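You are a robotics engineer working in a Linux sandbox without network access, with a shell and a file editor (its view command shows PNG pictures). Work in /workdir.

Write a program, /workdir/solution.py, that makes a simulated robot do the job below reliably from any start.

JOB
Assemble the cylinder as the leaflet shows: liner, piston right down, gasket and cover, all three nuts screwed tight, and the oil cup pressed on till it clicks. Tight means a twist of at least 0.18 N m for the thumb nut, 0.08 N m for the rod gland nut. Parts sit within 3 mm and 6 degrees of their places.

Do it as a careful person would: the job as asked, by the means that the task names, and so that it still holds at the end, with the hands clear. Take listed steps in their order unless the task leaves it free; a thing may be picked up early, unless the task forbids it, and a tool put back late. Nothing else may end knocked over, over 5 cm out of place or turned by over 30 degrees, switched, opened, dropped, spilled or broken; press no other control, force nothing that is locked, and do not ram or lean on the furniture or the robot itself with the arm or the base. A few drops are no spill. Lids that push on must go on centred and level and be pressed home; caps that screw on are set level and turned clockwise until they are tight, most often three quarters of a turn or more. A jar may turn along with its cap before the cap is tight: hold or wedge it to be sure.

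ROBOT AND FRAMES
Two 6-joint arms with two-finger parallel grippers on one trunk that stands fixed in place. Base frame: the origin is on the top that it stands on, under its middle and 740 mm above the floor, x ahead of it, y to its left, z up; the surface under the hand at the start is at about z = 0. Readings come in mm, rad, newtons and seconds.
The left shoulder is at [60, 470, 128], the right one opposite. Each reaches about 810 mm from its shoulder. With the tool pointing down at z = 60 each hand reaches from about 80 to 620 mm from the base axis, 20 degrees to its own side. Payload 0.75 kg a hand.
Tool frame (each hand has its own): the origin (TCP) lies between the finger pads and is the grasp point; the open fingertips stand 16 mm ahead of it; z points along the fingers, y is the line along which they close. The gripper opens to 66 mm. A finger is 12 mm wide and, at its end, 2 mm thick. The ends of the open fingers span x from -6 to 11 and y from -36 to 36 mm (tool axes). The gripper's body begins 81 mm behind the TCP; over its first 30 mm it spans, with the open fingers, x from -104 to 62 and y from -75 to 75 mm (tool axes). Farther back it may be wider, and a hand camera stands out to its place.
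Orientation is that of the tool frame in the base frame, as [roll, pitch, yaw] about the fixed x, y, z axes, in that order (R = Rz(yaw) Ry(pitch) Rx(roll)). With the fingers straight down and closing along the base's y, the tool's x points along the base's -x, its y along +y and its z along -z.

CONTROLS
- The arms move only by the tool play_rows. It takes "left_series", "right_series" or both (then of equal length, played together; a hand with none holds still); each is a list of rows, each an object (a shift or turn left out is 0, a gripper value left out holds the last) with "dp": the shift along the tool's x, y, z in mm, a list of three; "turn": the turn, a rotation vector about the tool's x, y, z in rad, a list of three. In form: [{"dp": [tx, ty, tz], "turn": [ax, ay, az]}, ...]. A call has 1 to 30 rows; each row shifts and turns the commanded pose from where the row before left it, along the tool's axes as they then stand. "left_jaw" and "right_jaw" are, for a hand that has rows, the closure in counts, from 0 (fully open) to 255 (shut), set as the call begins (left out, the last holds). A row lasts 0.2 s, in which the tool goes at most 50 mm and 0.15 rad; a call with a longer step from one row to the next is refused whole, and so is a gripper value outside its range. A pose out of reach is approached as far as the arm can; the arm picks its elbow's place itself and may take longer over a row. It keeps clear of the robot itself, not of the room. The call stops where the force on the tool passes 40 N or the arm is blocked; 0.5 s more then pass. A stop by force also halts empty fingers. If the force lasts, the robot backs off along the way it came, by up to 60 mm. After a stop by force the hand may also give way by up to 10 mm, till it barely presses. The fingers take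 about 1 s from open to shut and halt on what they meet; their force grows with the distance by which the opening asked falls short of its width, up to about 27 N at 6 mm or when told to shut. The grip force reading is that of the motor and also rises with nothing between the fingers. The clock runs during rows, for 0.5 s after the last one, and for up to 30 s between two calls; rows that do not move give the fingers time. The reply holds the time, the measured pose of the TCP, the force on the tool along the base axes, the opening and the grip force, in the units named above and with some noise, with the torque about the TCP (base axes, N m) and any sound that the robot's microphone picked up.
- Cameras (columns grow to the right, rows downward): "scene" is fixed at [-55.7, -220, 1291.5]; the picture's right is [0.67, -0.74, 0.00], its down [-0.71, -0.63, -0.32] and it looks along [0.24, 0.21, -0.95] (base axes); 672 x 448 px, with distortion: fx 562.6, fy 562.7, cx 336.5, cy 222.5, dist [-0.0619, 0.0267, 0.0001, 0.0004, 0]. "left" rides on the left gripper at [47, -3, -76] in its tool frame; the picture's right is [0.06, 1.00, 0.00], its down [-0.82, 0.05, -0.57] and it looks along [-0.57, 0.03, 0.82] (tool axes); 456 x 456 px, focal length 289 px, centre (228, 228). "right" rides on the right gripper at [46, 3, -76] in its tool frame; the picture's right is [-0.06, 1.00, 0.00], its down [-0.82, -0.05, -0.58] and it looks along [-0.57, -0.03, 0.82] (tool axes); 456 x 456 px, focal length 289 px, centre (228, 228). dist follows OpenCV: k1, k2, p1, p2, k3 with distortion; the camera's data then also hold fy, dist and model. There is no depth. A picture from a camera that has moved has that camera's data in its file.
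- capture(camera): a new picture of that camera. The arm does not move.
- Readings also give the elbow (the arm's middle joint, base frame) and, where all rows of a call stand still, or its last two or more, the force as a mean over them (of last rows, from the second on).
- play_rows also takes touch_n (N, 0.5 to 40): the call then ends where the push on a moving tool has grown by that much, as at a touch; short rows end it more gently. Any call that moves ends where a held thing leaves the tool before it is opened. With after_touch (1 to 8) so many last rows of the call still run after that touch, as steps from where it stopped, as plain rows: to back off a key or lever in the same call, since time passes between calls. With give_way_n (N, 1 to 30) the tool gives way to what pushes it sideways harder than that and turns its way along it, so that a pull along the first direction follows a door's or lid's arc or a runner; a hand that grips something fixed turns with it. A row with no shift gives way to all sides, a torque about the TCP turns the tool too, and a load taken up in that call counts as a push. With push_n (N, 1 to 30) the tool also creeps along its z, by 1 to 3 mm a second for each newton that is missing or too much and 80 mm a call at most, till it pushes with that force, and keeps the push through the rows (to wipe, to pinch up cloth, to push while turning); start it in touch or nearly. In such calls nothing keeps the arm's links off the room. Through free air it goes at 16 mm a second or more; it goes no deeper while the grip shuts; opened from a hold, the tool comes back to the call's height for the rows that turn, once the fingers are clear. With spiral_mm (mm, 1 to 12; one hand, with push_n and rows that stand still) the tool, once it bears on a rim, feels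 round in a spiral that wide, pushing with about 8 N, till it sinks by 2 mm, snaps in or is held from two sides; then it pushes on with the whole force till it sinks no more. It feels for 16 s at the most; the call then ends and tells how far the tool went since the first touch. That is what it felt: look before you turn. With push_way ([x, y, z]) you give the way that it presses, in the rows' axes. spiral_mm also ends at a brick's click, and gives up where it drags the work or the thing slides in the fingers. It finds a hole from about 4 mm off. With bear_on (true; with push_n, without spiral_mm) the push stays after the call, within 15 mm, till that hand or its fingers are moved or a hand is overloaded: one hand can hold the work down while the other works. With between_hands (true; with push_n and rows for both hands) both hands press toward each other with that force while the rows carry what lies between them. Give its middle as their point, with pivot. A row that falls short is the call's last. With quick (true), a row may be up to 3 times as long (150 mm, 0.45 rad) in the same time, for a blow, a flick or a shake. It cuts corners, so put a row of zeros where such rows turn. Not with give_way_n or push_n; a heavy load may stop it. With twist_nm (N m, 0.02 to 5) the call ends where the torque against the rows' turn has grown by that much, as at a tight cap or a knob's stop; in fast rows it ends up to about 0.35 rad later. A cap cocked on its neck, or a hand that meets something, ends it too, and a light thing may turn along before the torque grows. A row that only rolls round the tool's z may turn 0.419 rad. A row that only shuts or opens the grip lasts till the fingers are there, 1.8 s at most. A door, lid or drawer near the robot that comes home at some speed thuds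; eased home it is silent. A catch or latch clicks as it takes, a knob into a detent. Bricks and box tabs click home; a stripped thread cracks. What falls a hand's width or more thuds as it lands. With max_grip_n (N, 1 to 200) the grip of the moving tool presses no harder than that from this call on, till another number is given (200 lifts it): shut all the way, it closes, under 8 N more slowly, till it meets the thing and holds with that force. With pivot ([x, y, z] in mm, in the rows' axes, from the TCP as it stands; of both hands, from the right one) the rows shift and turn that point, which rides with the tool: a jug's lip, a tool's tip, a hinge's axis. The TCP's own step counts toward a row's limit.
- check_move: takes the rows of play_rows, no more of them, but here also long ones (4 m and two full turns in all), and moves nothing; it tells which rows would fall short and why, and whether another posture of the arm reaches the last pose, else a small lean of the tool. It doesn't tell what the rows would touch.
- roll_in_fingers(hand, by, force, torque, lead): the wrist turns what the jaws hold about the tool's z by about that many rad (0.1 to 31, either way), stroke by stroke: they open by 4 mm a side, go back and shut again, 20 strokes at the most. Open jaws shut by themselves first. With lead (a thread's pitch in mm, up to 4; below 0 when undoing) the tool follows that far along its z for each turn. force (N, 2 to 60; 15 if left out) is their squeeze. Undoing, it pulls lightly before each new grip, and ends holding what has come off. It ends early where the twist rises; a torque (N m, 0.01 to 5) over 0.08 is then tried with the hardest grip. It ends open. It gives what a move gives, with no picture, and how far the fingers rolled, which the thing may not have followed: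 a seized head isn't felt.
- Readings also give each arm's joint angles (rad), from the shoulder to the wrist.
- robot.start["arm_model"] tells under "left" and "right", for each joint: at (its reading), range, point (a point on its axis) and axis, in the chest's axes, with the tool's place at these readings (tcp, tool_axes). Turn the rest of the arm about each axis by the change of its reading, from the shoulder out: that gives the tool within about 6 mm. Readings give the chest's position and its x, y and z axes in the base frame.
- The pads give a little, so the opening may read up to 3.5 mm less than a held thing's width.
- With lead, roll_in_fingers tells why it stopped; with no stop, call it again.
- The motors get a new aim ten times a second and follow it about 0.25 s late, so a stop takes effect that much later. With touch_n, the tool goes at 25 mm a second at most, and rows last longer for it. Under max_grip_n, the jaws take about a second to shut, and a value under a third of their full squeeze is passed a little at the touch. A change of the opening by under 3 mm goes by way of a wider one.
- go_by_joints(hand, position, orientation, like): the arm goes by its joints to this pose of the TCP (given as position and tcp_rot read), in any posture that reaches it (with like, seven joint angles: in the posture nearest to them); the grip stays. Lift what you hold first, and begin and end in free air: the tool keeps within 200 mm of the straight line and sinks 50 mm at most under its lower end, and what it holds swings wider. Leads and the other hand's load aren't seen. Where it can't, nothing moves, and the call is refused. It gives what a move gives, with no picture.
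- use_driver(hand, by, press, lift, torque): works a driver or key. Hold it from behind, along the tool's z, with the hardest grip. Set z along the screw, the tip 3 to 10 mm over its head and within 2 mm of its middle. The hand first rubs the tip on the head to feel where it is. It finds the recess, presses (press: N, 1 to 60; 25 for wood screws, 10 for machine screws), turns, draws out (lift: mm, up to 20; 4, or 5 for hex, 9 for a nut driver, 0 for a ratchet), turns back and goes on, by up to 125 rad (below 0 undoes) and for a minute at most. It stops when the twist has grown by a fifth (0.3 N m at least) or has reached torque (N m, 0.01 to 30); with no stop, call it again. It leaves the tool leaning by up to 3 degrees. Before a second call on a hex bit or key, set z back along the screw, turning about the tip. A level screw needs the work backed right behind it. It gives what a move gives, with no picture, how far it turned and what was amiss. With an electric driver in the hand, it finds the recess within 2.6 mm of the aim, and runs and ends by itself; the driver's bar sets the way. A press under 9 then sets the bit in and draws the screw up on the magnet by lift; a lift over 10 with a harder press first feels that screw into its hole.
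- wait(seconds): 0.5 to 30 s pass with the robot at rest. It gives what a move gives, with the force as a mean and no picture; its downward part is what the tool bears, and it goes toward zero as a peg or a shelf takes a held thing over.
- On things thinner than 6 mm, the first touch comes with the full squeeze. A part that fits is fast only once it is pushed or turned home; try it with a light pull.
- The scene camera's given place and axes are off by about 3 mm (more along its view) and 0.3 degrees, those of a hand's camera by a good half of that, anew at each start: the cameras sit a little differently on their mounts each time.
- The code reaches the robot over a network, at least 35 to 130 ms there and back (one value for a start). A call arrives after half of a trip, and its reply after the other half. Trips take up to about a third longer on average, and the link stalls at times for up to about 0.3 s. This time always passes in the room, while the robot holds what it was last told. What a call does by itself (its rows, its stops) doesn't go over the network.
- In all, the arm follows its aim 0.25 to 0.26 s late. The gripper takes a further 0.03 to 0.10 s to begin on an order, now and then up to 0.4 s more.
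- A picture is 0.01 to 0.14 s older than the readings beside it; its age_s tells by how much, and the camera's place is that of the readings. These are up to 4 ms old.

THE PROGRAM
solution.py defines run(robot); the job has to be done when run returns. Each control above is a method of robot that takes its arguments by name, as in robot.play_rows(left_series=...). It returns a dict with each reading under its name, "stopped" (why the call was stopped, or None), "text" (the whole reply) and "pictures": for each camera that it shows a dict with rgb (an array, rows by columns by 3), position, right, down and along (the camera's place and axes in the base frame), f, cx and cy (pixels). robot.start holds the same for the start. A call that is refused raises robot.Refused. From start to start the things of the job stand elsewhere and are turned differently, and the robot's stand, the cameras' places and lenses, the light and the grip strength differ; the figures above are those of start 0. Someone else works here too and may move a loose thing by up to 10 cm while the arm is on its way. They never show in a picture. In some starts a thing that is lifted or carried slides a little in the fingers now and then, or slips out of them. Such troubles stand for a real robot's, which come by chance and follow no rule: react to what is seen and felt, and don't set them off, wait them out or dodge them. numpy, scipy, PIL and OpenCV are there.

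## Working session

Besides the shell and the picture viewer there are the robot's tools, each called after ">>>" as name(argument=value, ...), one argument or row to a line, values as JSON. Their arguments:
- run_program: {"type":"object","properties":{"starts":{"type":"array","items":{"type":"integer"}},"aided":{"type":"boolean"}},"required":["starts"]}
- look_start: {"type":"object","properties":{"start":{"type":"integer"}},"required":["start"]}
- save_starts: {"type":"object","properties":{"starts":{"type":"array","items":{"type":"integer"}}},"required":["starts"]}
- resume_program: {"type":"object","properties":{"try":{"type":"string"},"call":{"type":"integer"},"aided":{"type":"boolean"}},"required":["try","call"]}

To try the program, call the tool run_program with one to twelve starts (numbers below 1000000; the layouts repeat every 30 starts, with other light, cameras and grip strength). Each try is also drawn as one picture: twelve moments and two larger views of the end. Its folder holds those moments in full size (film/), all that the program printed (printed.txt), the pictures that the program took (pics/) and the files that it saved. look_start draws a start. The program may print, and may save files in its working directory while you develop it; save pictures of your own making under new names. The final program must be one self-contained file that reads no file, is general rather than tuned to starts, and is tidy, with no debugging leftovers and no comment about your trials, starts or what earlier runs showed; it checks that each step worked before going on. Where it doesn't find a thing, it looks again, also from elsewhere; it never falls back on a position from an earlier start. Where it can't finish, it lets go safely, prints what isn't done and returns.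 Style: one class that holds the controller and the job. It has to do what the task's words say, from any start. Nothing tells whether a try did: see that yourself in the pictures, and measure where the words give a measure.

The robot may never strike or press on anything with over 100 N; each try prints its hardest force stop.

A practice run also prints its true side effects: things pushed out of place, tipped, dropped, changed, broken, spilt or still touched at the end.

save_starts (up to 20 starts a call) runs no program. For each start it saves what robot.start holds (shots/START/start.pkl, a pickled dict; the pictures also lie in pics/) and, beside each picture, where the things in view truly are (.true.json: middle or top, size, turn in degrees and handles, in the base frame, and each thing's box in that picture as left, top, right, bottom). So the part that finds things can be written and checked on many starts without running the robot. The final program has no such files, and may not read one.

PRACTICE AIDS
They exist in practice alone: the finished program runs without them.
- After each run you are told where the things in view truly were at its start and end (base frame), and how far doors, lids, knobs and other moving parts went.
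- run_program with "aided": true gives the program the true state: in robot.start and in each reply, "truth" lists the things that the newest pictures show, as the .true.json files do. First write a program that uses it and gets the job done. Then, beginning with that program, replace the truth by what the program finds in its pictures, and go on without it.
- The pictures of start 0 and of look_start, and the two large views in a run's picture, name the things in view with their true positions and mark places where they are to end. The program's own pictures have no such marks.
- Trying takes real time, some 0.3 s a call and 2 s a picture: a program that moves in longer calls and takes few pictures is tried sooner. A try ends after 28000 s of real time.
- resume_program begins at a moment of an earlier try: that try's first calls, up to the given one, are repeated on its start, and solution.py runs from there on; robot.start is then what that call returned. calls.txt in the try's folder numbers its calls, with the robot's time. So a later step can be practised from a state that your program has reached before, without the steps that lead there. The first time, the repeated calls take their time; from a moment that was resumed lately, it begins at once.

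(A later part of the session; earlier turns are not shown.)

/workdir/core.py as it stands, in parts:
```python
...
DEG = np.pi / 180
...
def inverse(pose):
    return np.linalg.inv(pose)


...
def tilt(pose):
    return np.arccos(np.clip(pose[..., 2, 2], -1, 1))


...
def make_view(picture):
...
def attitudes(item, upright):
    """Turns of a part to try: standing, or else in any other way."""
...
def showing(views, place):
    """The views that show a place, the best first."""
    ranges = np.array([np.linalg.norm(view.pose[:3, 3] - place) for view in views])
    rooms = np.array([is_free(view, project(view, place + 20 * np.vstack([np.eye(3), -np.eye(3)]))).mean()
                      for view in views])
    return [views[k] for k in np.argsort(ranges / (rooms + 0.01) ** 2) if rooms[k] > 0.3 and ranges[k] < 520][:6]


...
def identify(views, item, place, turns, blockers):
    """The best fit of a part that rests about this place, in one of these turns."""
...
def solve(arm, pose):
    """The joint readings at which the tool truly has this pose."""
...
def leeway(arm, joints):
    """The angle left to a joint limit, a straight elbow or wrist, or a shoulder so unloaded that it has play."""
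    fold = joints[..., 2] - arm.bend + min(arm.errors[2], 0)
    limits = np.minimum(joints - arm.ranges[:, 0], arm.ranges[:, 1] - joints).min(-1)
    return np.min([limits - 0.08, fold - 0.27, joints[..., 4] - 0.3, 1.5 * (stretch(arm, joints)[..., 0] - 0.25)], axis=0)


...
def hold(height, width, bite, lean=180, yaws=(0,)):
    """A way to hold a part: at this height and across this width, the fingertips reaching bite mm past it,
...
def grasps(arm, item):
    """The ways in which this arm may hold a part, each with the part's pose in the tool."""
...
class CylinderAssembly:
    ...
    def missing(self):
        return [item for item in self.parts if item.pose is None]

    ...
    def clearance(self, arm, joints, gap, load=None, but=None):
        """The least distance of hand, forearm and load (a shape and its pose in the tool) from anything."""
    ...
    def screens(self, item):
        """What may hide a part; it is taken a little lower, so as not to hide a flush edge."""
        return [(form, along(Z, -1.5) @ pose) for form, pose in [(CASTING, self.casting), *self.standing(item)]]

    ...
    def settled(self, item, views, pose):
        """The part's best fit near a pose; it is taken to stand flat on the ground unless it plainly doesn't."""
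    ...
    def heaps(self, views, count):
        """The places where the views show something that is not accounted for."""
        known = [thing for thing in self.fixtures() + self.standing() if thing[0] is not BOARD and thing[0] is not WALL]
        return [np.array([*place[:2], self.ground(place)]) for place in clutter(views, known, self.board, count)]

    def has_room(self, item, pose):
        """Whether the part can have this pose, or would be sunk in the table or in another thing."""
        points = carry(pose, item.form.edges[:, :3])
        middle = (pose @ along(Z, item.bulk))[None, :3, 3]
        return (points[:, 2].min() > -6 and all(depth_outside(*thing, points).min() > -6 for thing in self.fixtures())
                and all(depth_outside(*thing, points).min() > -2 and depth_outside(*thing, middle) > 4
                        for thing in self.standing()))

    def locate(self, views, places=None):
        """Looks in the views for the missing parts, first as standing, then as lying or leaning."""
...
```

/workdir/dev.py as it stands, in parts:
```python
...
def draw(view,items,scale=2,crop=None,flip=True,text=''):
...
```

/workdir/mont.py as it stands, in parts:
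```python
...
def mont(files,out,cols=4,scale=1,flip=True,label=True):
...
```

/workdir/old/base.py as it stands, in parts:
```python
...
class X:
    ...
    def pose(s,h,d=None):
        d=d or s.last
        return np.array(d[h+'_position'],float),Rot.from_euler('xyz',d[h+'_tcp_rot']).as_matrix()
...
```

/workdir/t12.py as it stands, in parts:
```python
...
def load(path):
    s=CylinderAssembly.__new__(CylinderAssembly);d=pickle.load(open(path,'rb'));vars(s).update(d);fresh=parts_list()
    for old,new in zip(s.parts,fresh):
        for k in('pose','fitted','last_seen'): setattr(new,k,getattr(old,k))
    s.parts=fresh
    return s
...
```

>>> run_program(
  starts=[11,13,14,15],
  aided=true,
)

```text
start 11: the program ran to its end; ended at 1531 s after 987 calls; force stops 0; side effects: none; picture: runs/030_start11/film.png
truly, at the start (base frame, mm): cylinder liner middle [338.0, 82.0, 37.0], turned 35.0 degrees; piston middle [411.0, 108.0, 59.0], turned -110.0 degrees; cover gasket middle [295.0, 215.0, 22.0], turned -90.0 degrees; cylinder cover middle [454.0, 279.0, 22.0], turned 7.0 degrees; thumb nut middle [270.0, -156.0, 22.0], turned 83.0 degrees; thumb nut middle [310.0, -265.0, 22.0], turned 0.0 degrees; rod gland nut middle [361.0, -185.0, 17.0], turned 41.0 degrees; oil cup middle [377.0, -272.0, 25.0], turned -42.0 degrees; cylinder casting middle [335.0, -30.0, 53.0], turned -90.0 degrees; cylinder board middle [350.0, -30.0, 11.0], turned -90.0 degrees; leaflet middle [620.0, -86.0, 133.0], turned -92.0 degrees
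truly, at the end (base frame, mm): cylinder liner middle [335.0, 36.0, 88.0], turned 109.0 degrees; piston middle [286.0, -158.0, 59.0], turned 66.0 degrees; cover gasket middle [297.0, 214.0, 22.0], turned -89.0 degrees; cylinder cover middle [185.0, 91.0, 13.0], turned -90.0 degrees; thumb nut middle [255.0, -155.0, 22.0], turned 86.0 degrees; thumb nut middle [343.0, -114.0, 22.0], turned 115.0 degrees; rod gland nut middle [362.0, -172.0, 17.0], turned 53.0 degrees; oil cup middle [416.0, -300.0, 25.0], turned 26.0 degrees; leaflet middle [620.0, -86.0, 133.0], turned -92.0 degrees; cylinder casting middle [338.0, -25.0, 53.0], turned -91.0 degrees; cylinder board middle [350.0, -30.0, 11.0], turned -90.0 degrees
 gland nut ok 61 calls;  liner ok 63 calls;  thumb nut FAILED 34 calls;  cover ok 102 calls;  piston ok 224 calls;  thumb nut ok 78 calls;  gasket ok 69 calls;  oil cup ok 130 calls

start 13: the program ran to its end; ended at 1170 s after 781 calls; force stops 0; side effects: none; picture: runs/030_start13/film.png
truly, at the start (base frame, mm): cylinder liner middle [229.0, 72.0, 37.0], turned 3.0 degrees; piston middle [334.0, 73.0, 59.0], turned -138.0 degrees; cover gasket middle [245.0, 215.0, 22.0], turned -90.0 degrees; cylinder cover middle [372.0, 240.0, 22.0], turned -133.0 degrees; thumb nut middle [242.0, -184.0, 22.0], turned 136.0 degrees; thumb nut middle [252.0, -323.0, 22.0], turned -115.0 degrees; rod gland nut middle [366.0, -187.0, 17.0], turned 25.0 degrees; oil cup middle [297.0, -265.0, 25.0], turned 149.0 degrees; cylinder casting middle [285.0, -30.0, 53.0], turned -90.0 degrees; cylinder board middle [300.0, -30.0, 11.0], turned -90.0 degrees; leaflet middle [563.0, -30.0, 133.0], turned -91.0 degrees
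truly, at the end (base frame, mm): cylinder liner middle [242.0, 56.0, 37.0], turned -10.0 degrees; piston middle [285.0, -29.0, 73.0], turned -139.0 degrees; cover gasket middle [268.0, 168.0, 18.0], turned -91.0 degrees; cylinder cover middle [366.0, 239.0, 22.0], turned -132.0 degrees; thumb nut middle [363.0, -300.0, 22.0], turned 141.0 degrees; thumb nut middle [263.0, -191.0, 22.0], turned -14.0 degrees; rod gland nut middle [355.0, -140.0, 17.0], turned 68.0 degrees; oil cup middle [301.0, -239.0, 25.0], turned 140.0 degrees; cylinder casting middle [285.0, -30.0, 53.0], turned -90.0 degrees; cylinder board middle [300.0, -30.0, 11.0], turned -90.0 degrees; leaflet middle [563.0, -30.0, 133.0], turned -91.0 degrees
 thumb nut ok 63 calls;  oil cup ok 68 calls;  piston fell into place 54 calls;  gland nut ok 60 calls;  thumb nut ok 106 calls;  cover ok 69 calls;  liner ok 74 calls;  gasket FAILED 86 calls

start 14: the program ran to its end; ended at 1676 s after 968 calls; force stops 0; side effects: none; picture: runs/030_start14/film.png
truly, at the start (base frame, mm): cylinder liner middle [149.0, 165.0, 37.0], turned 177.0 degrees; piston middle [267.0, 207.0, 59.0], turned -144.0 degrees; cover gasket middle [145.0, 315.0, 22.0], turned -90.0 degrees; cylinder cover middle [248.0, 383.0, 22.0], turned -42.0 degrees; thumb nut middle [130.0, -51.0, 22.0], turned 31.0 degrees; thumb nut middle [168.0, -112.0, 22.0], turned -70.0 degrees; rod gland nut middle [297.0, -80.0, 17.0], turned 79.0 degrees; oil cup middle [200.0, -157.0, 25.0], turned 169.0 degrees; leaflet middle [455.0, 115.0, 133.0], turned -96.0 degrees; cylinder casting middle [185.0, 70.0, 53.0], turned -90.0 degrees; cylinder board middle [200.0, 70.0, 11.0], turned -90.0 degrees
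truly, at the end (base frame, mm): cylinder liner middle [149.0, 167.0, 37.0], turned 175.0 degrees; piston middle [36.0, 201.0, 50.0], turned 141.0 degrees; cover gasket middle [185.0, 70.0, 80.0], turned -90.0 degrees; thumb nut middle [142.0, -31.0, 22.0], turned 63.0 degrees; thumb nut middle [189.0, -84.0, 21.0], turned -57.0 degrees; rod gland nut middle [256.0, -48.0, 17.0], turned 94.0 degrees; oil cup middle [200.0, -155.0, 25.0], turned -178.0 degrees; cylinder casting middle [185.0, 70.0, 53.0], turned -90.0 degrees; cylinder board middle [200.0, 70.0, 11.0], turned -90.0 degrees; leaflet middle [455.0, 115.0, 133.0], turned -96.0 degrees
 gland nut ok 129 calls;  oil cup ok 62 calls;  piston ok 107 calls;  cover ok 67 calls;  thumb nut FAILED 251 calls;  gasket fell into place 34 calls;  thumb nut ok 60 calls;  liner ok 60 calls

start 15: the program ran to its end; ended at 447 s after 195 calls; force stops 0; side effects: none; picture: runs/030_start15/film.png
truly, at the start (base frame, mm): cylinder liner middle [190.0, 105.0, 37.0], turned -88.0 degrees; piston middle [387.0, 188.0, 50.0], turned 88.0 degrees; cover gasket middle [195.0, 215.0, 22.0], turned -90.0 degrees; cylinder cover middle [287.0, 183.0, 22.0], turned 84.0 degrees; thumb nut middle [206.0, -134.0, 22.0], turned 13.0 degrees; thumb nut middle [191.0, -292.0, 22.0], turned -50.0 degrees; rod gland nut middle [256.0, -152.0, 17.0], turned -70.0 degrees; oil cup middle [265.0, -203.0, 25.0], turned 83.0 degrees; cylinder casting middle [235.0, -30.0, 53.0], turned -90.0 degrees; leaflet middle [521.0, -25.0, 133.0], turned -91.0 degrees; cylinder board middle [250.0, -30.0, 11.0], turned -90.0 degrees
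truly, at the end (base frame, mm): cylinder liner middle [226.0, 124.0, 28.0], turned 51.0 degrees; piston middle [387.0, 188.0, 50.0], turned 88.0 degrees; cover gasket middle [195.0, 215.0, 22.0], turned -90.0 degrees; cylinder cover middle [287.0, 183.0, 22.0], turned 84.0 degrees; thumb nut middle [217.0, -159.0, 22.0], turned -53.0 degrees; thumb nut middle [191.0, -292.0, 22.0], turned -50.0 degrees; rod gland nut middle [256.0, -152.0, 17.0], turned -70.0 degrees; oil cup middle [265.0, -203.0, 25.0], turned 83.0 degrees; cylinder casting middle [235.0, -30.0, 53.0], turned -90.0 degrees; cylinder board middle [250.0, -30.0, 11.0], turned -90.0 degrees; leaflet middle [521.0, -25.0, 133.0], turned -91.0 degrees
 thumb nut FAILED 81 calls; AttributeError: 'types.SimpleNamespace' object has no attribute 'pose'
```

```bash
cd /workdir; cat > dl.sh <<'E'
#!/bin/bash
grep -E "DROP|truly|RESULT|plan|Setback|STOPPED|RIG|HEARD|locate|examine|slow|Error|File|sight False|grip 0\.[0-6]|on seat 0\.[7-9]" $1/log.txt | grep -v "Setback: dropped" | sed 's/array//g; s/np.float64//g; s/  */ /g' | cut -c1-${2:-150}
E
chmod +x dl.sh; ./dl.sh runs/030_start11; echo; ./dl.sh runs/030_start15
```

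```text
#40 72 plan gland nut right 10 0 tilt 0 None 1s
#63 124 DROP at [ 373. -170. 98.] casting [346. -26. 9.]
#64 125 HEARD thud
#74 139 locate 1s 2 1 [('gland nut', (([ 373., -170., 9.]), 0))]
#80 151 examine gland nut [0.09 0.05 0.00 | 0.00 -0.00 -0.00] vs truth [ 0.7 0. -0.5] T0/0 d5
#80 151 truly [([362.0, -173.0, 17.0], 0, 53.0)] found (([ 373., -169., 16.]), 0)
#80 151 plan gland nut right 10 0 tilt 0 None 1s
#101 176 RESULT gland nut ok 61 calls
#127 203 plan liner left 49 15 tilt 0 None 1s
#148 231 DROP at [349. 6. 151.] casting [346. -26. 9.]
#160 252 locate 1s 2 1 [('liner', (([349., 5., 79.]), 0))]
#167 268 examine liner [0.02 -0.14 0.00 | -0.00 0.00 0.00] vs truth [ 0.5 -0.2 -0.2] T0/0 d16
#167 268 truly [([338.0, 2.0, 107.0], 0, 27.0)] found (([349., 5., 107.]), 0)
#167 268 plan liner right 49 15 tilt 0 None 1s
#190 301 RESULT liner ok 63 calls
Setback: no hand can get at the thumb nut.
#236 351 on seat 0.88/11 2 [-0.18 0.04 -0.07 | -0.10 -0.47 -0.00] vs truth [ 64.6 166.1 78.7] T0/0 d23
#236 351 locate 1s 2 1 [('thumb nut', (([ 281., -153., 9.]), 0))]
#236 351 truly [([270.0, -156.0, 22.0], 0, 83.0), ([310.0, -265.0, 22.0], 0, 0.0)] found (([ 281., -153., 22.]), 0)
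Setback: no hand can get at the thumb nut.
#246 371 on seat 0.89/10 2 [-0.11 -0.01 -0.16 | -0.03 -0.47 -0.00] vs truth [ 64.7 166. 78.6] T0/0 d24
#246 371 locate 1s 2 1 [('thumb nut', (([ 281., -153., 9.]), 0))]
#246 371 truly [([270.0, -156.0, 22.0], 0, 83.0), ([310.0, -265.0, 22.0], 0, 0.0)] found (([ 281., -153., 21.]), 0)
Setback: no hand can get at the thumb nut.
#256 392 on seat 0.88/11 2 [-0.03 -0.02 -0.08 | 0.04 -0.16 -0.00] vs truth [ 64.8 166. 78.7] T0/0 d25
#256 392 locate 1s 2 1 [('thumb nut', (([ 281., -153., 9.]), 0))]
#256 392 truly [([270.0, -156.0, 22.0], 0, 83.0), ([310.0, -265.0, 22.0], 0, 0.0)] found (([ 281., -153., 21.]), 0)
Setback: no hand can get at the thumb nut.
#260 401 RESULT thumb nut FAILED 34 calls
#260 401 plan cover left 14.5 0 tilt 0 (([195.21, 103.05, 0. ]), (0.0)) 29s
#302 476 plan cover right 14.5 15 tilt 0 None 4s
#324 509 DROP at [194. 94. 57.] casting [346. -26. 9.]
#336 531 locate 1s 2 1 [('cover', (([195., 94., 0.]), 0))]
#342 544 examine cover [0.13 -0.02 0.00 | 0.00 -0.00 -0.01] vs truth [-0.3 -1. -0.6] T0/0 d34
#342 544 truly [([185.0, 91.0, 13.0], 0, -90.0)] found (([195., 94., 12.]), 0)
#342 544 plan cover right 14.5 15 tilt 0 None 5s
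#362 587 RESULT cover ok 102 calls
#388 615 plan piston right 88 45 tilt 0 None 2s
#411 640 DROP at [388. 35. 156.] casting [346. -26. 9.]
#412 641 HEARD thud
#425 676 locate 4s 2 1 [('piston', None)]
#432 696 locate 17s 4 None [('piston', (([380., 49., 26.]), 98))]
#438 723 examine piston [-0.22 -0.15 0.52 | 0.22 0.14 0.13] vs truth [-0.5 0.2 0.8] T97/98 d45
#438 723 truly [([345.0, 88.0, 19.0], 98, -157.0)] found (([355., 92., 20.]), 97)
#438 723 plan piston left 45 -75 tilt 97 (([431.06, 177.25, 23.9 ]), (89.99999999999999)) 13s
#463 776 grip 0.68/48 g0.00/0 [-1.34 0.20 3.58 | -0.03 2.76 -0.34] gap 6.9 vs truth [ 1.4 1.5 -0.2] T87/90 d48
#488 805 locate 5s 2 1 [('piston', (([430., 171., 25.]), 96))]
#494 822 examine piston [0.48 1.00 0.07 | 1.86 -2.40 2.47] vs truth [ 0.9 -0. -2. ] T99/98 d50
#494 822 truly [([376.0, 145.0, 19.0], 98, -66.0)] found (([387., 149., 17.]), 99)
#494 822 plan piston left 45 60 tilt 99 (([ 296.01, -156.65, 9. ]), (8.537736462515939e-07)) 10s
#537 899 sight False ['0.21/110', '0.10/34'] g0.66/60 [0.00 0.00 0.00 | 0.00 0.00 0.00] vs truth [-55.6 -1.2 31.7] T0/87 d54
#544 915 locate 5s 2 1 [('piston', (([ 303., -153., 24.]), 87))]
#550 933 examine piston [-0.04 -0.31 -0.15 | 0.00 0.26 0.20] vs truth [ 0.5 -0.2 -0.8] T87/87 d56
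#550 933 truly [([341.0, -159.0, 27.0], 87, 87.0)] found (([ 352., -156., 26.]), 87)
#550 933 plan piston right 45 60 tilt 87 (([ 296.01, -156.65, 9. ]), (8.537736462515939e-07)) 11s
#591 1001 plan piston right 88 15 tilt 0 None 2s
#612 1026 RESULT piston ok 224 calls
#618 1034 RIG MOVED [2.73 4.09 0.00 | 0.00 -0.00 -1.37]
#637 1052 plan thumb nut right 19 0 tilt 0 None 1s
#658 1078 DROP at [ 354. -112. 122.] casting [348. -22. 9.]
#659 1080 HEARD thud
#669 1097 locate 1s 2 1 [('thumb nut', (([ 355., -112., 9.]), 0))]
#675 1112 examine thumb nut [0.01 -0.01 -0.00 | 0.00 -0.00 -0.00] vs truth [ 0.2 -1.2 -0.5] T0/0 d71
#675 1112 truly [([255.0, -155.0, 22.0], 90, 86.0), ([308.0, -266.0, 54.0], 0, 0.0), ([344.0, -114.0, 22.0], 0, 113.0)] found (([ 355., -112., 21.]), 
#675 1112 plan thumb nut right 19 0 tilt 0 None 1s
#715 1154 RESULT thumb nut ok 78 calls
#740 1181 plan gasket left 1 15 tilt 0 None 1s
#764 1210 DROP at [307. 217. 131.] casting [348. -22. 9.]
#765 1211 HEARD thud
#775 1225 locate 2s 2 1 [('gasket', None)]
#781 1239 locate 14s 4 None [('gasket', (([306., 218., 21.]), 0))]
#787 1264 examine gasket [-0.04 -0.03 0.00 | 0.00 -0.00 -0.01] vs truth [-0.4 0. 0. ] T0/0 d84
#787 1264 truly [([296.0, 214.0, 22.0], 0, -90.0)] found (([306., 218., 22.]), 0)
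#787 1264 plan gasket left 1 15 tilt 0 None 1s
#809 1298 RESULT gasket ok 69 calls
#833 1324 plan oil cup right 21 15 tilt 0 None 1s
#875 1367 DROP at [ 386. -165. 89.] casting [348. -22. 9.]
#886 1386 locate 2s 2 1 [('oil cup', None)]
#892 1399 locate 10s 4 None [('oil cup', (([ 390., -165., 18.]), 88))]
#898 1419 examine oil cup [0.11 -0.12 -0.20 | 0.12 -0.39 -0.09] vs truth [ 0.7 -0.8 -0.2] T87/88 d97
#898 1419 truly [([394.0, -163.0, 19.0], 88, -72.0)] found (([ 405., -160., 19.]), 87)
#898 1419 plan oil cup right 21 60 tilt 87 (([ 426.43, -296.25, 9. ]), (0.0)) 10s
#941 1480 plan oil cup right 21 15 tilt 0 None 1s
#963 1505 RESULT oil cup ok 130 calls

#41 80 plan thumb nut right 19 0 tilt 0 None 1s
#63 133 DROP at [208. -94. 129.] casting [228. -22. 9.]
#64 134 HEARD thud
#74 148 locate 1s 2 1 [('thumb nut', None)]
#80 161 locate 7s 4 None [('thumb nut', (([ 210., -151., 33.]), 180))]
#86 179 examine thumb nut [-0.12 0.02 0.33 | -0.20 -0.26 0.01] vs truth [ 0. -0. -0.7] T179/180 d5
#86 179 truly [([191.0, -292.0, 22.0], 0, -50.0), ([206.0, -137.0, 53.0], 1, 12.0), ([217.0, -159.0, 22.0], 180, -53.0)] found (([ 210., -151., 21.]),
Setback: no hand can get at the thumb nut.
#96 210 locate 2s 2 1 [('thumb nut', (([ 210., -151., 34.]), 180))]
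#102 224 examine thumb nut [-0.06 -0.03 0.11 | -0.41 -0.18 0.00] vs truth [-0.2 0. -0.4] T179/180 d7
#102 224 truly [([191.0, -292.0, 22.0], 0, -50.0), ([206.0, -137.0, 53.0], 1, 12.0), ([217.0, -159.0, 22.0], 180, -53.0)] found (([ 210., -151., 22.])
Setback: no hand can get at the thumb nut.
#112 255 locate 2s 2 1 [('thumb nut', (([ 210., -151., 34.]), 179))]
#118 269 examine thumb nut [-0.07 0.04 0.08 | 0.13 0.20 -0.00] vs truth [-0.2 0.2 -0.5] T179/180 d9
#118 269 truly [([191.0, -292.0, 22.0], 0, -50.0), ([206.0, -137.0, 53.0], 1, 12.0), ([217.0, -159.0, 22.0], 180, -53.0)] found (([ 210., -151., 22.])
Setback: no hand can get at the thumb nut.
#122 290 RESULT thumb nut FAILED 81 calls
#122 290 plan liner left 49 0 tilt 0 None 1s
#144 320 DROP at [266. 45. 120.] casting [228. -22. 9.]
#145 322 HEARD thud
#156 343 locate 2s 2 1 [('liner', None)]
#162 356 locate 6s 4 None [('liner', (([266., 47., 28.]), 90))]
#169 377 examine liner [-0.02 0.20 -0.19 | 0.11 0.03 0.10] vs truth [ 40.9 -57.3 -0. ] T90/90 d14
#169 377 truly [([226.0, 124.0, 28.0], 90, 51.0)] found (([260., 75., 28.]), 90)
#169 377 plan liner left 49 -45 tilt 90 None 13s
#172 400 sight False ['0.24/119', '0.27/66'] g0.85/276 [0.00 0.00 0.00 | 0.00 0.00 0.00] vs truth [ 40.9 -57.3 -0. ] T90/90 d15
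Setback: the liner is not where it was.
#182 416 locate 2s 2 1 [('liner', None)]
#188 430 locate 1s 4 None [('liner', (([ 228., -174., 13.]), 19))]
#195 447 truly [([226.0, 124.0, 28.0], 90, 51.0)] found (([ 222., -181., 39.]), 19)
 File "/workdir/dropper.py", line 56, in run
 File "/workdir/dropper.py", line 44, in run
 File "/workdir/core.py", line 1586, in attempt
 File "/workdir/dropper.py", line 37, in exercise
 File "/workdir/core.py", line 1531, in bring
 File "/workdir/dropper.py", line 22, in find_again
 File "/workdir/tracer.py", line 34, in find_again
 File "/workdir/core.py", line 1203, in find_again
 self.examine(item, views)
 File "/workdir/tracer.py", line 67, in examine
 old=item.pose;super().examine(item,views);s.log(' examine',item.name,tw(twist(old,item.pose)),s.err(item,item.pose),s.pic('examine'))
 File "/workdir/core.py", line 1182, in examine
AttributeError: 'types.SimpleNamespace' object has no attribute 'pose'
```

```bash
cd /workdir && ./dl.sh runs/030_start13 | grep -vE "examine|truly" | tail -32; echo; ./dl.sh runs/030_start14 170 | grep -v "HEARD thud" | head -70; sed -n '/#591 /,/#637/p' runs/030_start11/log.txt | cut -c1-170
```

```text
#314 458 plan gland nut right 10 0 tilt 0 None 1s
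#335 484 RESULT gland nut ok 60 calls
#361 513 plan thumb nut right 19 0 tilt 0 None 1s
#385 540 DROP at [ 251. -139. 138.] casting [277. -31. 9.]
#386 541 HEARD thud
#396 555 locate 2s 2 1 [('thumb nut', None)]
#402 568 locate 9s 4 None [('thumb nut', (([ 245., -139., 17.]), 68))]
#408 588 plan thumb nut right 19 -45 tilt 67 (([ 357.4 , -300.99, 9. ]), (8.537736462515939e-07)) 12s
#446 649 plan thumb nut right 19 0 tilt 0 None 1s
#467 672 RESULT thumb nut ok 106 calls
#492 699 plan cover left 14.5 15 tilt 0 None 4s
#515 730 DROP at [359. 239. 66.] casting [277. -31. 9.]
#526 745 locate 4s 2 1 [('cover', None)]
#532 760 locate 3s 4 None [('cover', (([361., 238., 9.]), 0))]
#538 773 plan cover left 14.5 15 tilt 0 None 4s
#561 814 RESULT cover ok 69 calls
#585 841 plan liner left 49 15 tilt 0 None 1s
#607 874 DROP at [233. 57. 63.] casting [277. -31. 9.]
#618 889 locate 2s 2 1 [('liner', None)]
#624 902 locate 2s 4 None [('liner', (([235., 55., 9.]), 0))]
#630 914 plan liner right 49 0 tilt 0 None 1s
#659 955 RESULT liner ok 74 calls
#695 992 plan gasket left 1 15 tilt 0 None 1s
#722 1025 DROP at [259. 170. 102.] casting [277. -31. 9.]
#733 1040 locate 2s 2 1 [('gasket', None)]
#739 1054 locate 2s 4 None [('gasket', (([260., 168., 16.]), 16))]
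Setback: no hand can get at the gasket.
#755 1097 locate 1s 2 1 [('gasket', (([260., 168., 17.]), 16))]
Setback: no hand can get at the gasket.
#771 1136 locate 5s 2 1 [('gasket', (([260., 168., 17.]), 16))]
Setback: no hand can get at the gasket.
#781 1170 RESULT gasket FAILED 86 calls

#48 115 examine thumb nut [-1.10 -2.36 -0.78 | -5.63 2.49 -0.01] vs truth [ 0.4 -0.2 -0.5] T0/0 d1
#54 130 examine oil cup [-0.09 -6.93 -3.50 | -15.50 0.51 0.00] vs truth [ 0.4 -0.2 -0.5] T0/0 d2
#54 130 plan gland nut right 10 0 tilt 0 (([260.95, -53.05, 9. ]), (0.0)) 3s
#100 183 plan gland nut left 10 0 tilt 0 None 1s
#122 212 DROP at [252. -43. 66.] casting [181. 77. 9.]
#134 234 locate 1s 2 1 [('gland nut', (([252., -42., 9.]), 0))]
#140 246 examine gland nut [0.01 0.10 0.00 | 0.00 0.00 0.00] vs truth [-0.1 0.3 -0.5] T0/0 d11
#140 246 truly [([256.0, -49.0, 17.0], 0, 94.0)] found (([252., -42., 16.]), 0)
#140 246 plan gland nut left 10 0 tilt 0 None 1s
#183 297 RESULT gland nut ok 129 calls
#207 324 plan oil cup right 21 0 tilt 0 None 1s
#231 354 DROP at [ 197. -149. 99.] casting [181. 77. 9.]
#242 369 locate 1s 2 1 [('oil cup', (([ 196., -149., 9.]), 0))]
#248 381 examine oil cup [-0.02 0.02 0.00 | -0.00 -0.00 -0.00] vs truth [ 0.6 -0.3 -0.5] T0/0 d24
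#248 381 truly [([200.0, -155.0, 25.0], 0, -178.0)] found (([ 196., -148., 25.]), 0)
#248 381 plan oil cup right 21 0 tilt 0 None 1s
#269 407 RESULT oil cup ok 62 calls
#292 434 plan piston left 88 0 tilt 0 None 2s
#315 463 DROP at [233. 145. 118.] casting [181. 77. 9.]
#326 478 locate 5s 2 1 [('piston', None)]
#332 495 locate 20s 4 None [('piston', (([242., 159., 25.]), 97))]
#338 525 examine piston [-0.53 0.31 0.91 | -1.07 0.49 -0.71] vs truth [ 1.3 0.3 -0.4] T99/98 d35
#338 525 truly [([269.0, 195.0, 19.0], 98, 143.0)] found (([266., 202., 19.]), 99)
#338 525 plan piston left 45 -45 tilt 99 (([ 30.55, 206.6 , 0. ]), (0.0)) 11s
#377 595 plan piston left 88 0 tilt 0 None 1s
#399 621 RESULT piston ok 107 calls
#422 646 plan cover left 14.5 0 tilt 0 None 4s
#444 673 DROP at [267. 321. 76.] casting [181. 77. 9.]
#455 689 locate 5s 2 1 [('cover', None)]
#461 707 locate 3s 4 None [('cover', (([268., 320., 9.]), 0))]
#467 722 examine cover [0.11 -0.08 0.00 | -0.00 0.00 0.07] vs truth [-0.4 0.1 -0.6] T0/0 d50
#467 722 truly [([273.0, 313.0, 22.0], 0, -52.0)] found (([268., 320., 21.]), 0)
#467 722 plan cover left 14.5 0 tilt 0 None 4s
#489 765 RESULT cover ok 67 calls
#515 794 plan thumb nut right 19 0 tilt 0 None 1s
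#539 823 DROP at [169. -86. 109.] casting [181. 77. 9.]
#550 840 locate 2s 2 1 [('thumb nut', None)]
#556 852 locate 4s 4 None [('thumb nut', None)]
#582 901 locate 9s 12 None [('thumb nut', None)]
#588 921 locate 4s 14 1 [('thumb nut', None)]
#594 936 locate 2s 16 1 [('thumb nut', None)]
#601 957 locate 3s 18 1 [('thumb nut', None)]
#614 986 locate 25s 16 8 [('thumb nut', None)]
#614 986 truly [([167.0, -115.0, 53.0], 1, -70.0), ([189.0, -84.0, 21.0], 67, -57.0), ([130.0, -51.0, 22.0], 0, 31.0)] found None
Setback: the thumb nut is not to be found.
#624 1027 locate 2s 2 1 [('thumb nut', None)]
#630 1040 locate 7s 4 None [('thumb nut', None)]
#656 1092 locate 10s 12 None [('thumb nut', None)]
#662 1112 locate 4s 14 1 [('thumb nut', None)]
#668 1126 locate 2s 16 1 [('thumb nut', None)]
#675 1148 locate 3s 18 1 [('thumb nut', None)]
#688 1177 locate 25s 16 8 [('thumb nut', None)]
#688 1177 truly [([167.0, -115.0, 53.0], 1, -70.0), ([189.0, -84.0, 21.0], 67, -57.0), ([130.0, -51.0, 22.0], 0, 31.0)] found None
Setback: the thumb nut is not to be found.
#698 1217 locate 2s 2 1 [('thumb nut', None)]
#704 1230 locate 5s 4 None [('thumb nut', None)]
#730 1280 locate 11s 12 None [('thumb nut', None)]
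#736 1302 locate 4s 14 1 [('thumb nut', None)]
#742 1317 locate 2s 16 1 [('thumb nut', None)]
#749 1338 locate 3s 18 1 [('thumb nut', None)]
#762 1368 locate 24s 16 8 [('thumb nut', None)]
#762 1368 truly [([167.0, -115.0, 53.0], 1, -70.0), ([189.0, -84.0, 21.0], 67, -57.0), ([130.0, -51.0, 22.0], 0, 31.0)] found None
Setback: the thumb nut is not to be found.
#766 1397 RESULT thumb nut FAILED 251 calls
#766 1397 plan gasket left 1 0 tilt 0 None 1s
#789 1428 DROP at [181. 78. 164.] casting [181. 77. 9.]
#800 1443 on seat 0.85/255 2 [-0.29 0.25 0.10 | 1.03 -0.73 -0.25] vs truth [-0.3 0.2 0.2] T1/0 d66
#800 1443 truly [([185.0, 70.0, 80.0], 0, -90.0)] found (([180., 77., 80.]), 1)
#800 1443 RESULT gasket fell into place 34 calls
#800 1443 plan thumb nut left 19 0 tilt 0 None 1s
#591 1001   weak gauge g0.68/82 [-1.02 2.10 -0.10 | -0.10 0.15 -0.10]
#591 1001   sight True ['0.76/110'] g0.68/82 [1.64 -1.17 0.44 | -0.01 0.00 -0.00] vs truth [ 2.  -3.3  0.2] T0/0 d60
#591 1001 plan piston right 88 15 tilt 0 None 2s
#594 1009   sight True ['0.82/113'] g0.79/261 [-1.89 2.37 -0.34 | 0.00 -0.02 0.00] vs truth [ 0.1 -0.9 -0.2] T0/0 d61
#601 1016   approach 16 True 6 steps [0.89 0.05 1.11 | 0.19 0.12 -0.38] F [0.3 0.9 4. ]
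#603 1017   sight True ['0.82/112'] g0.73/148 [0.20 -0.43 -0.02 | 0.00 -0.02 0.00] vs truth [ 0.3 -1.4 -0.2] T0/0 d62
#608 1021   approach 0 True 5 steps [-0.15 -0.29 0.32 | 0.08 -0.01 -0.04] F [-0.4  1.6  3.6]
#609 1023   shut 6.7
#612 1026   weak gauge g0.55/107 [0.02 -0.05 0.71 | 0.10 0.26 0.16]
#612 1026   grip 0.78/100 g0.55/107 [0.13 0.02 -0.99 | -0.03 0.02 0.06] gap 6.6 vs truth [ 0.3 -1.   1.2] T1/1 d63
#612 1026 RESULT piston ok 224 calls
#612 1026 recover
#615 1031   grip 0.77/100 g0.72/263 [-0.62 -0.07 1.21 | 0.04 -0.26 -0.07] gap 6.6 vs truth [ 0.7 -1.1 -0.1] T1/1 d64
#618 1034 RIG MOVED [2.73 4.09 0.00 | 0.00 -0.00 -1.37]
#618 1034   grip 0.79/100 g0.72/88 [0.50 -0.00 -0.55 | -0.01 0.20 0.02] gap 6.6 vs truth [ 0.3 -0.9  0.2] T0/0 d65
#626 1042   approach 6 True 8 steps [0.59 0.08 0.58 | 0.04 0.07 0.14] F [-0.1 -0.7  2.8]
#631 1046   sink to -2.5: 5 steps [2.44 1.52 0.55 | 0.32 -0.47 0.14] F [ 1.5  2.2 10.8] ['4', '3', '1', '6', '11']
#636 1051   sight True ['0.82/113'] g0.84/264 [1.66 -0.10 -0.10 | 0.00 -0.01 0.00] vs truth [ 1.  -1.5 -0.3] T0/0 d66
#637 1052 === part 4
```

```bash
cd /workdir && cat > vw.py <<'E'
from t12 import *
import glob
def views(run,a=0,b=1e9):
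    out=[]
    with open(run+'/views.pkl','rb') as f:
        while True:
            try: d=pickle.load(f)
            except EOFError: return out
            if not a<=d['n']<=b: continue
            p=d['pose'];v=make_view(dict(rgb=cv2.imdecode(d['png'],1),position=p[:3,3],right=p[:3,0],down=p[:3,1],along=p[:3,2],f=d['focal'],cx=d['centre'][0]+.5,cy=d['centre'][1]+.5))
            v.free=np.unpackbits(d['free'])[:456*456].reshape(456,456).astype(bool);v.n=d['n'];v.truth=d['truth'];v.joints=d['joints'];v.side=d['side'];out.append(v)
def state(run,n):
    return load(max((p for p in glob.glob(run+'/state_*.pkl') if int(p.split('_')[-1][:-4])<=n),key=lambda p:int(p.split('_')[-1][:-4])))
def show(vs,items,at,r=60,cols=6,scale=2.5):
    from mont import mont
    mont([draw(v,items,scale,(at,r)) for v in vs],'v/m.png',cols,1)
E
cat > t20.py <<'E'
from vw import *
run='runs/030_start14';s=state(run,548);vs=views(run,545,600);item=s.missing()[0]
place=np.array([185,-77,9.]);print([h.round() for h in s.heaps(vs[:4],3)])
for up in(True,False):
    f=identify(vs[:4],item,place,attitudes(item,up),s.screens(item));print(f.score,f.count,f.count and (f.pose[:3,3],tilt(f.pose)/DEG,s.has_room(item,f.pose)))
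import core
cs=core.colour_suits;core.colour_suits=lambda *a:True
f=identify(vs[:4],item,place,attitudes(item,False),s.screens(item));print(f.score,f.count,f.pose[:3,3],tilt(f.pose)/DEG,s.has_room(item,f.pose),cs(showing(vs[:4],place)[:3],item,f.pose))
show(showing(vs,place),[(item.form,f.pose)],place+10*Z,50)
E
python3 t20.py
```

```text
[array([186., -81.,   9.]), array([ 549., -150.,    0.]), array([ 549., -201.,    0.])]
0.0 0 0
0.6677910950279212 303 (array([176.51, -83.22,  15.63]), np.float64(64.66090932362283), True)
0.6677910950279212 303 [176.51 -83.22  15.63] 64.66090932362283 True True
```

View /workdir/v/m.png

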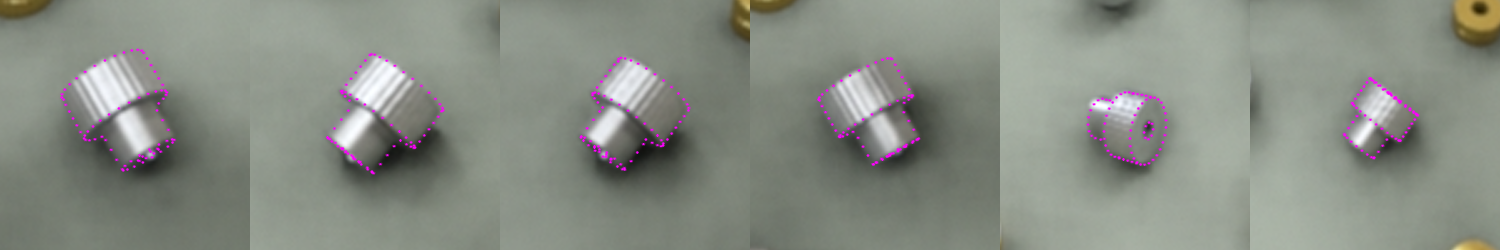

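```bash
cd /workdir && cat > t21.py <<'E'
from vw import *
run='runs/030_start13';s=state(run,750);vs=views(run,728,748);item=s.parts[2]
s.locate(vs[:4]);item.pose=s.settled(item,vs,item.pose);print(item.pose.round(2),s.board[:3,3])
show(showing(vs,item.pose[:3,3]),[(item.form,item.pose),(REST_BLOCKS,s.board)],item.pose[:3,3],110,3,2.2)
for arm in s.arms[:1]:
  for g in grasps(arm,item):
    tools=item.pose@item.spins@inverse(g.grip)
    for t in tools:
        if t[2,2]<-.45:
            q=solve(arm,t[None]);print(g.hold.width,g.hold.bite,round(g.lean/DEG),t[2,:3],'lee %.2f'%leeway(arm,q)[0],'clear %.1f'%s.clearance(arm,q,g.hold.gap,but=item)[0])
E
python3 t21.py
```

```text
[[  0.97   0.01   0.26 259.82]
 [  0.02   0.99  -0.11 167.97]
 [ -0.26   0.12   0.96  16.51]
 [  0.     0.     0.     1.  ]] [277.47 -30.97   9.  ]
56 5 -45 [ 0.6   0.26 -0.76] lee 0.46 clear -4.3
56 5 -45 [ 0.76 -0.26 -0.6 ] lee 0.14 clear -32.0
56 5 -30 [ 0.38  0.26 -0.89] lee 0.52 clear -4.5
56 5 -30 [ 0.58 -0.26 -0.77] lee 0.37 clear -31.3
56 5 -15 [ 0.14  0.26 -0.96] lee 0.70 clear -4.4
56 5 -15 [ 0.36 -0.26 -0.9 ] lee 0.61 clear -4.5
56 5 0 [-0.12  0.26 -0.96] lee 0.62 clear -4.3
56 5 0 [ 0.12 -0.26 -0.96] lee 0.75 clear -4.3
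56 5 15 [-0.36  0.26 -0.9 ] lee 0.51 clear -4.5
56 5 15 [-0.14 -0.26 -0.96] lee 0.72 clear -4.4
56 5 30 [-0.58  0.26 -0.77] lee 0.38 clear -4.5
56 5 30 [-0.38 -0.26 -0.89] lee 0.54 clear -4.5
56 5 45 [-0.76  0.26 -0.6 ] lee 0.14 clear -12.1
56 5 45 [-0.6  -0.26 -0.76] lee 0.47 clear -4.4
56 -2 -15 [ 0.14  0.26 -0.96] lee 0.72 clear 0.8
56 -2 -15 [ 0.36 -0.26 -0.9 ] lee 0.60 clear -2.2
56 -2 0 [-0.12  0.26 -0.96] lee 0.62 clear 0.9
56 -2 0 [ 0.12 -0.26 -0.96] lee 0.76 clear 0.9
56 -2 15 [-0.36  0.26 -0.9 ] lee 0.51 clear -0.4
56 -2 15 [-0.14 -0.26 -0.96] lee 0.74 clear 0.8
```

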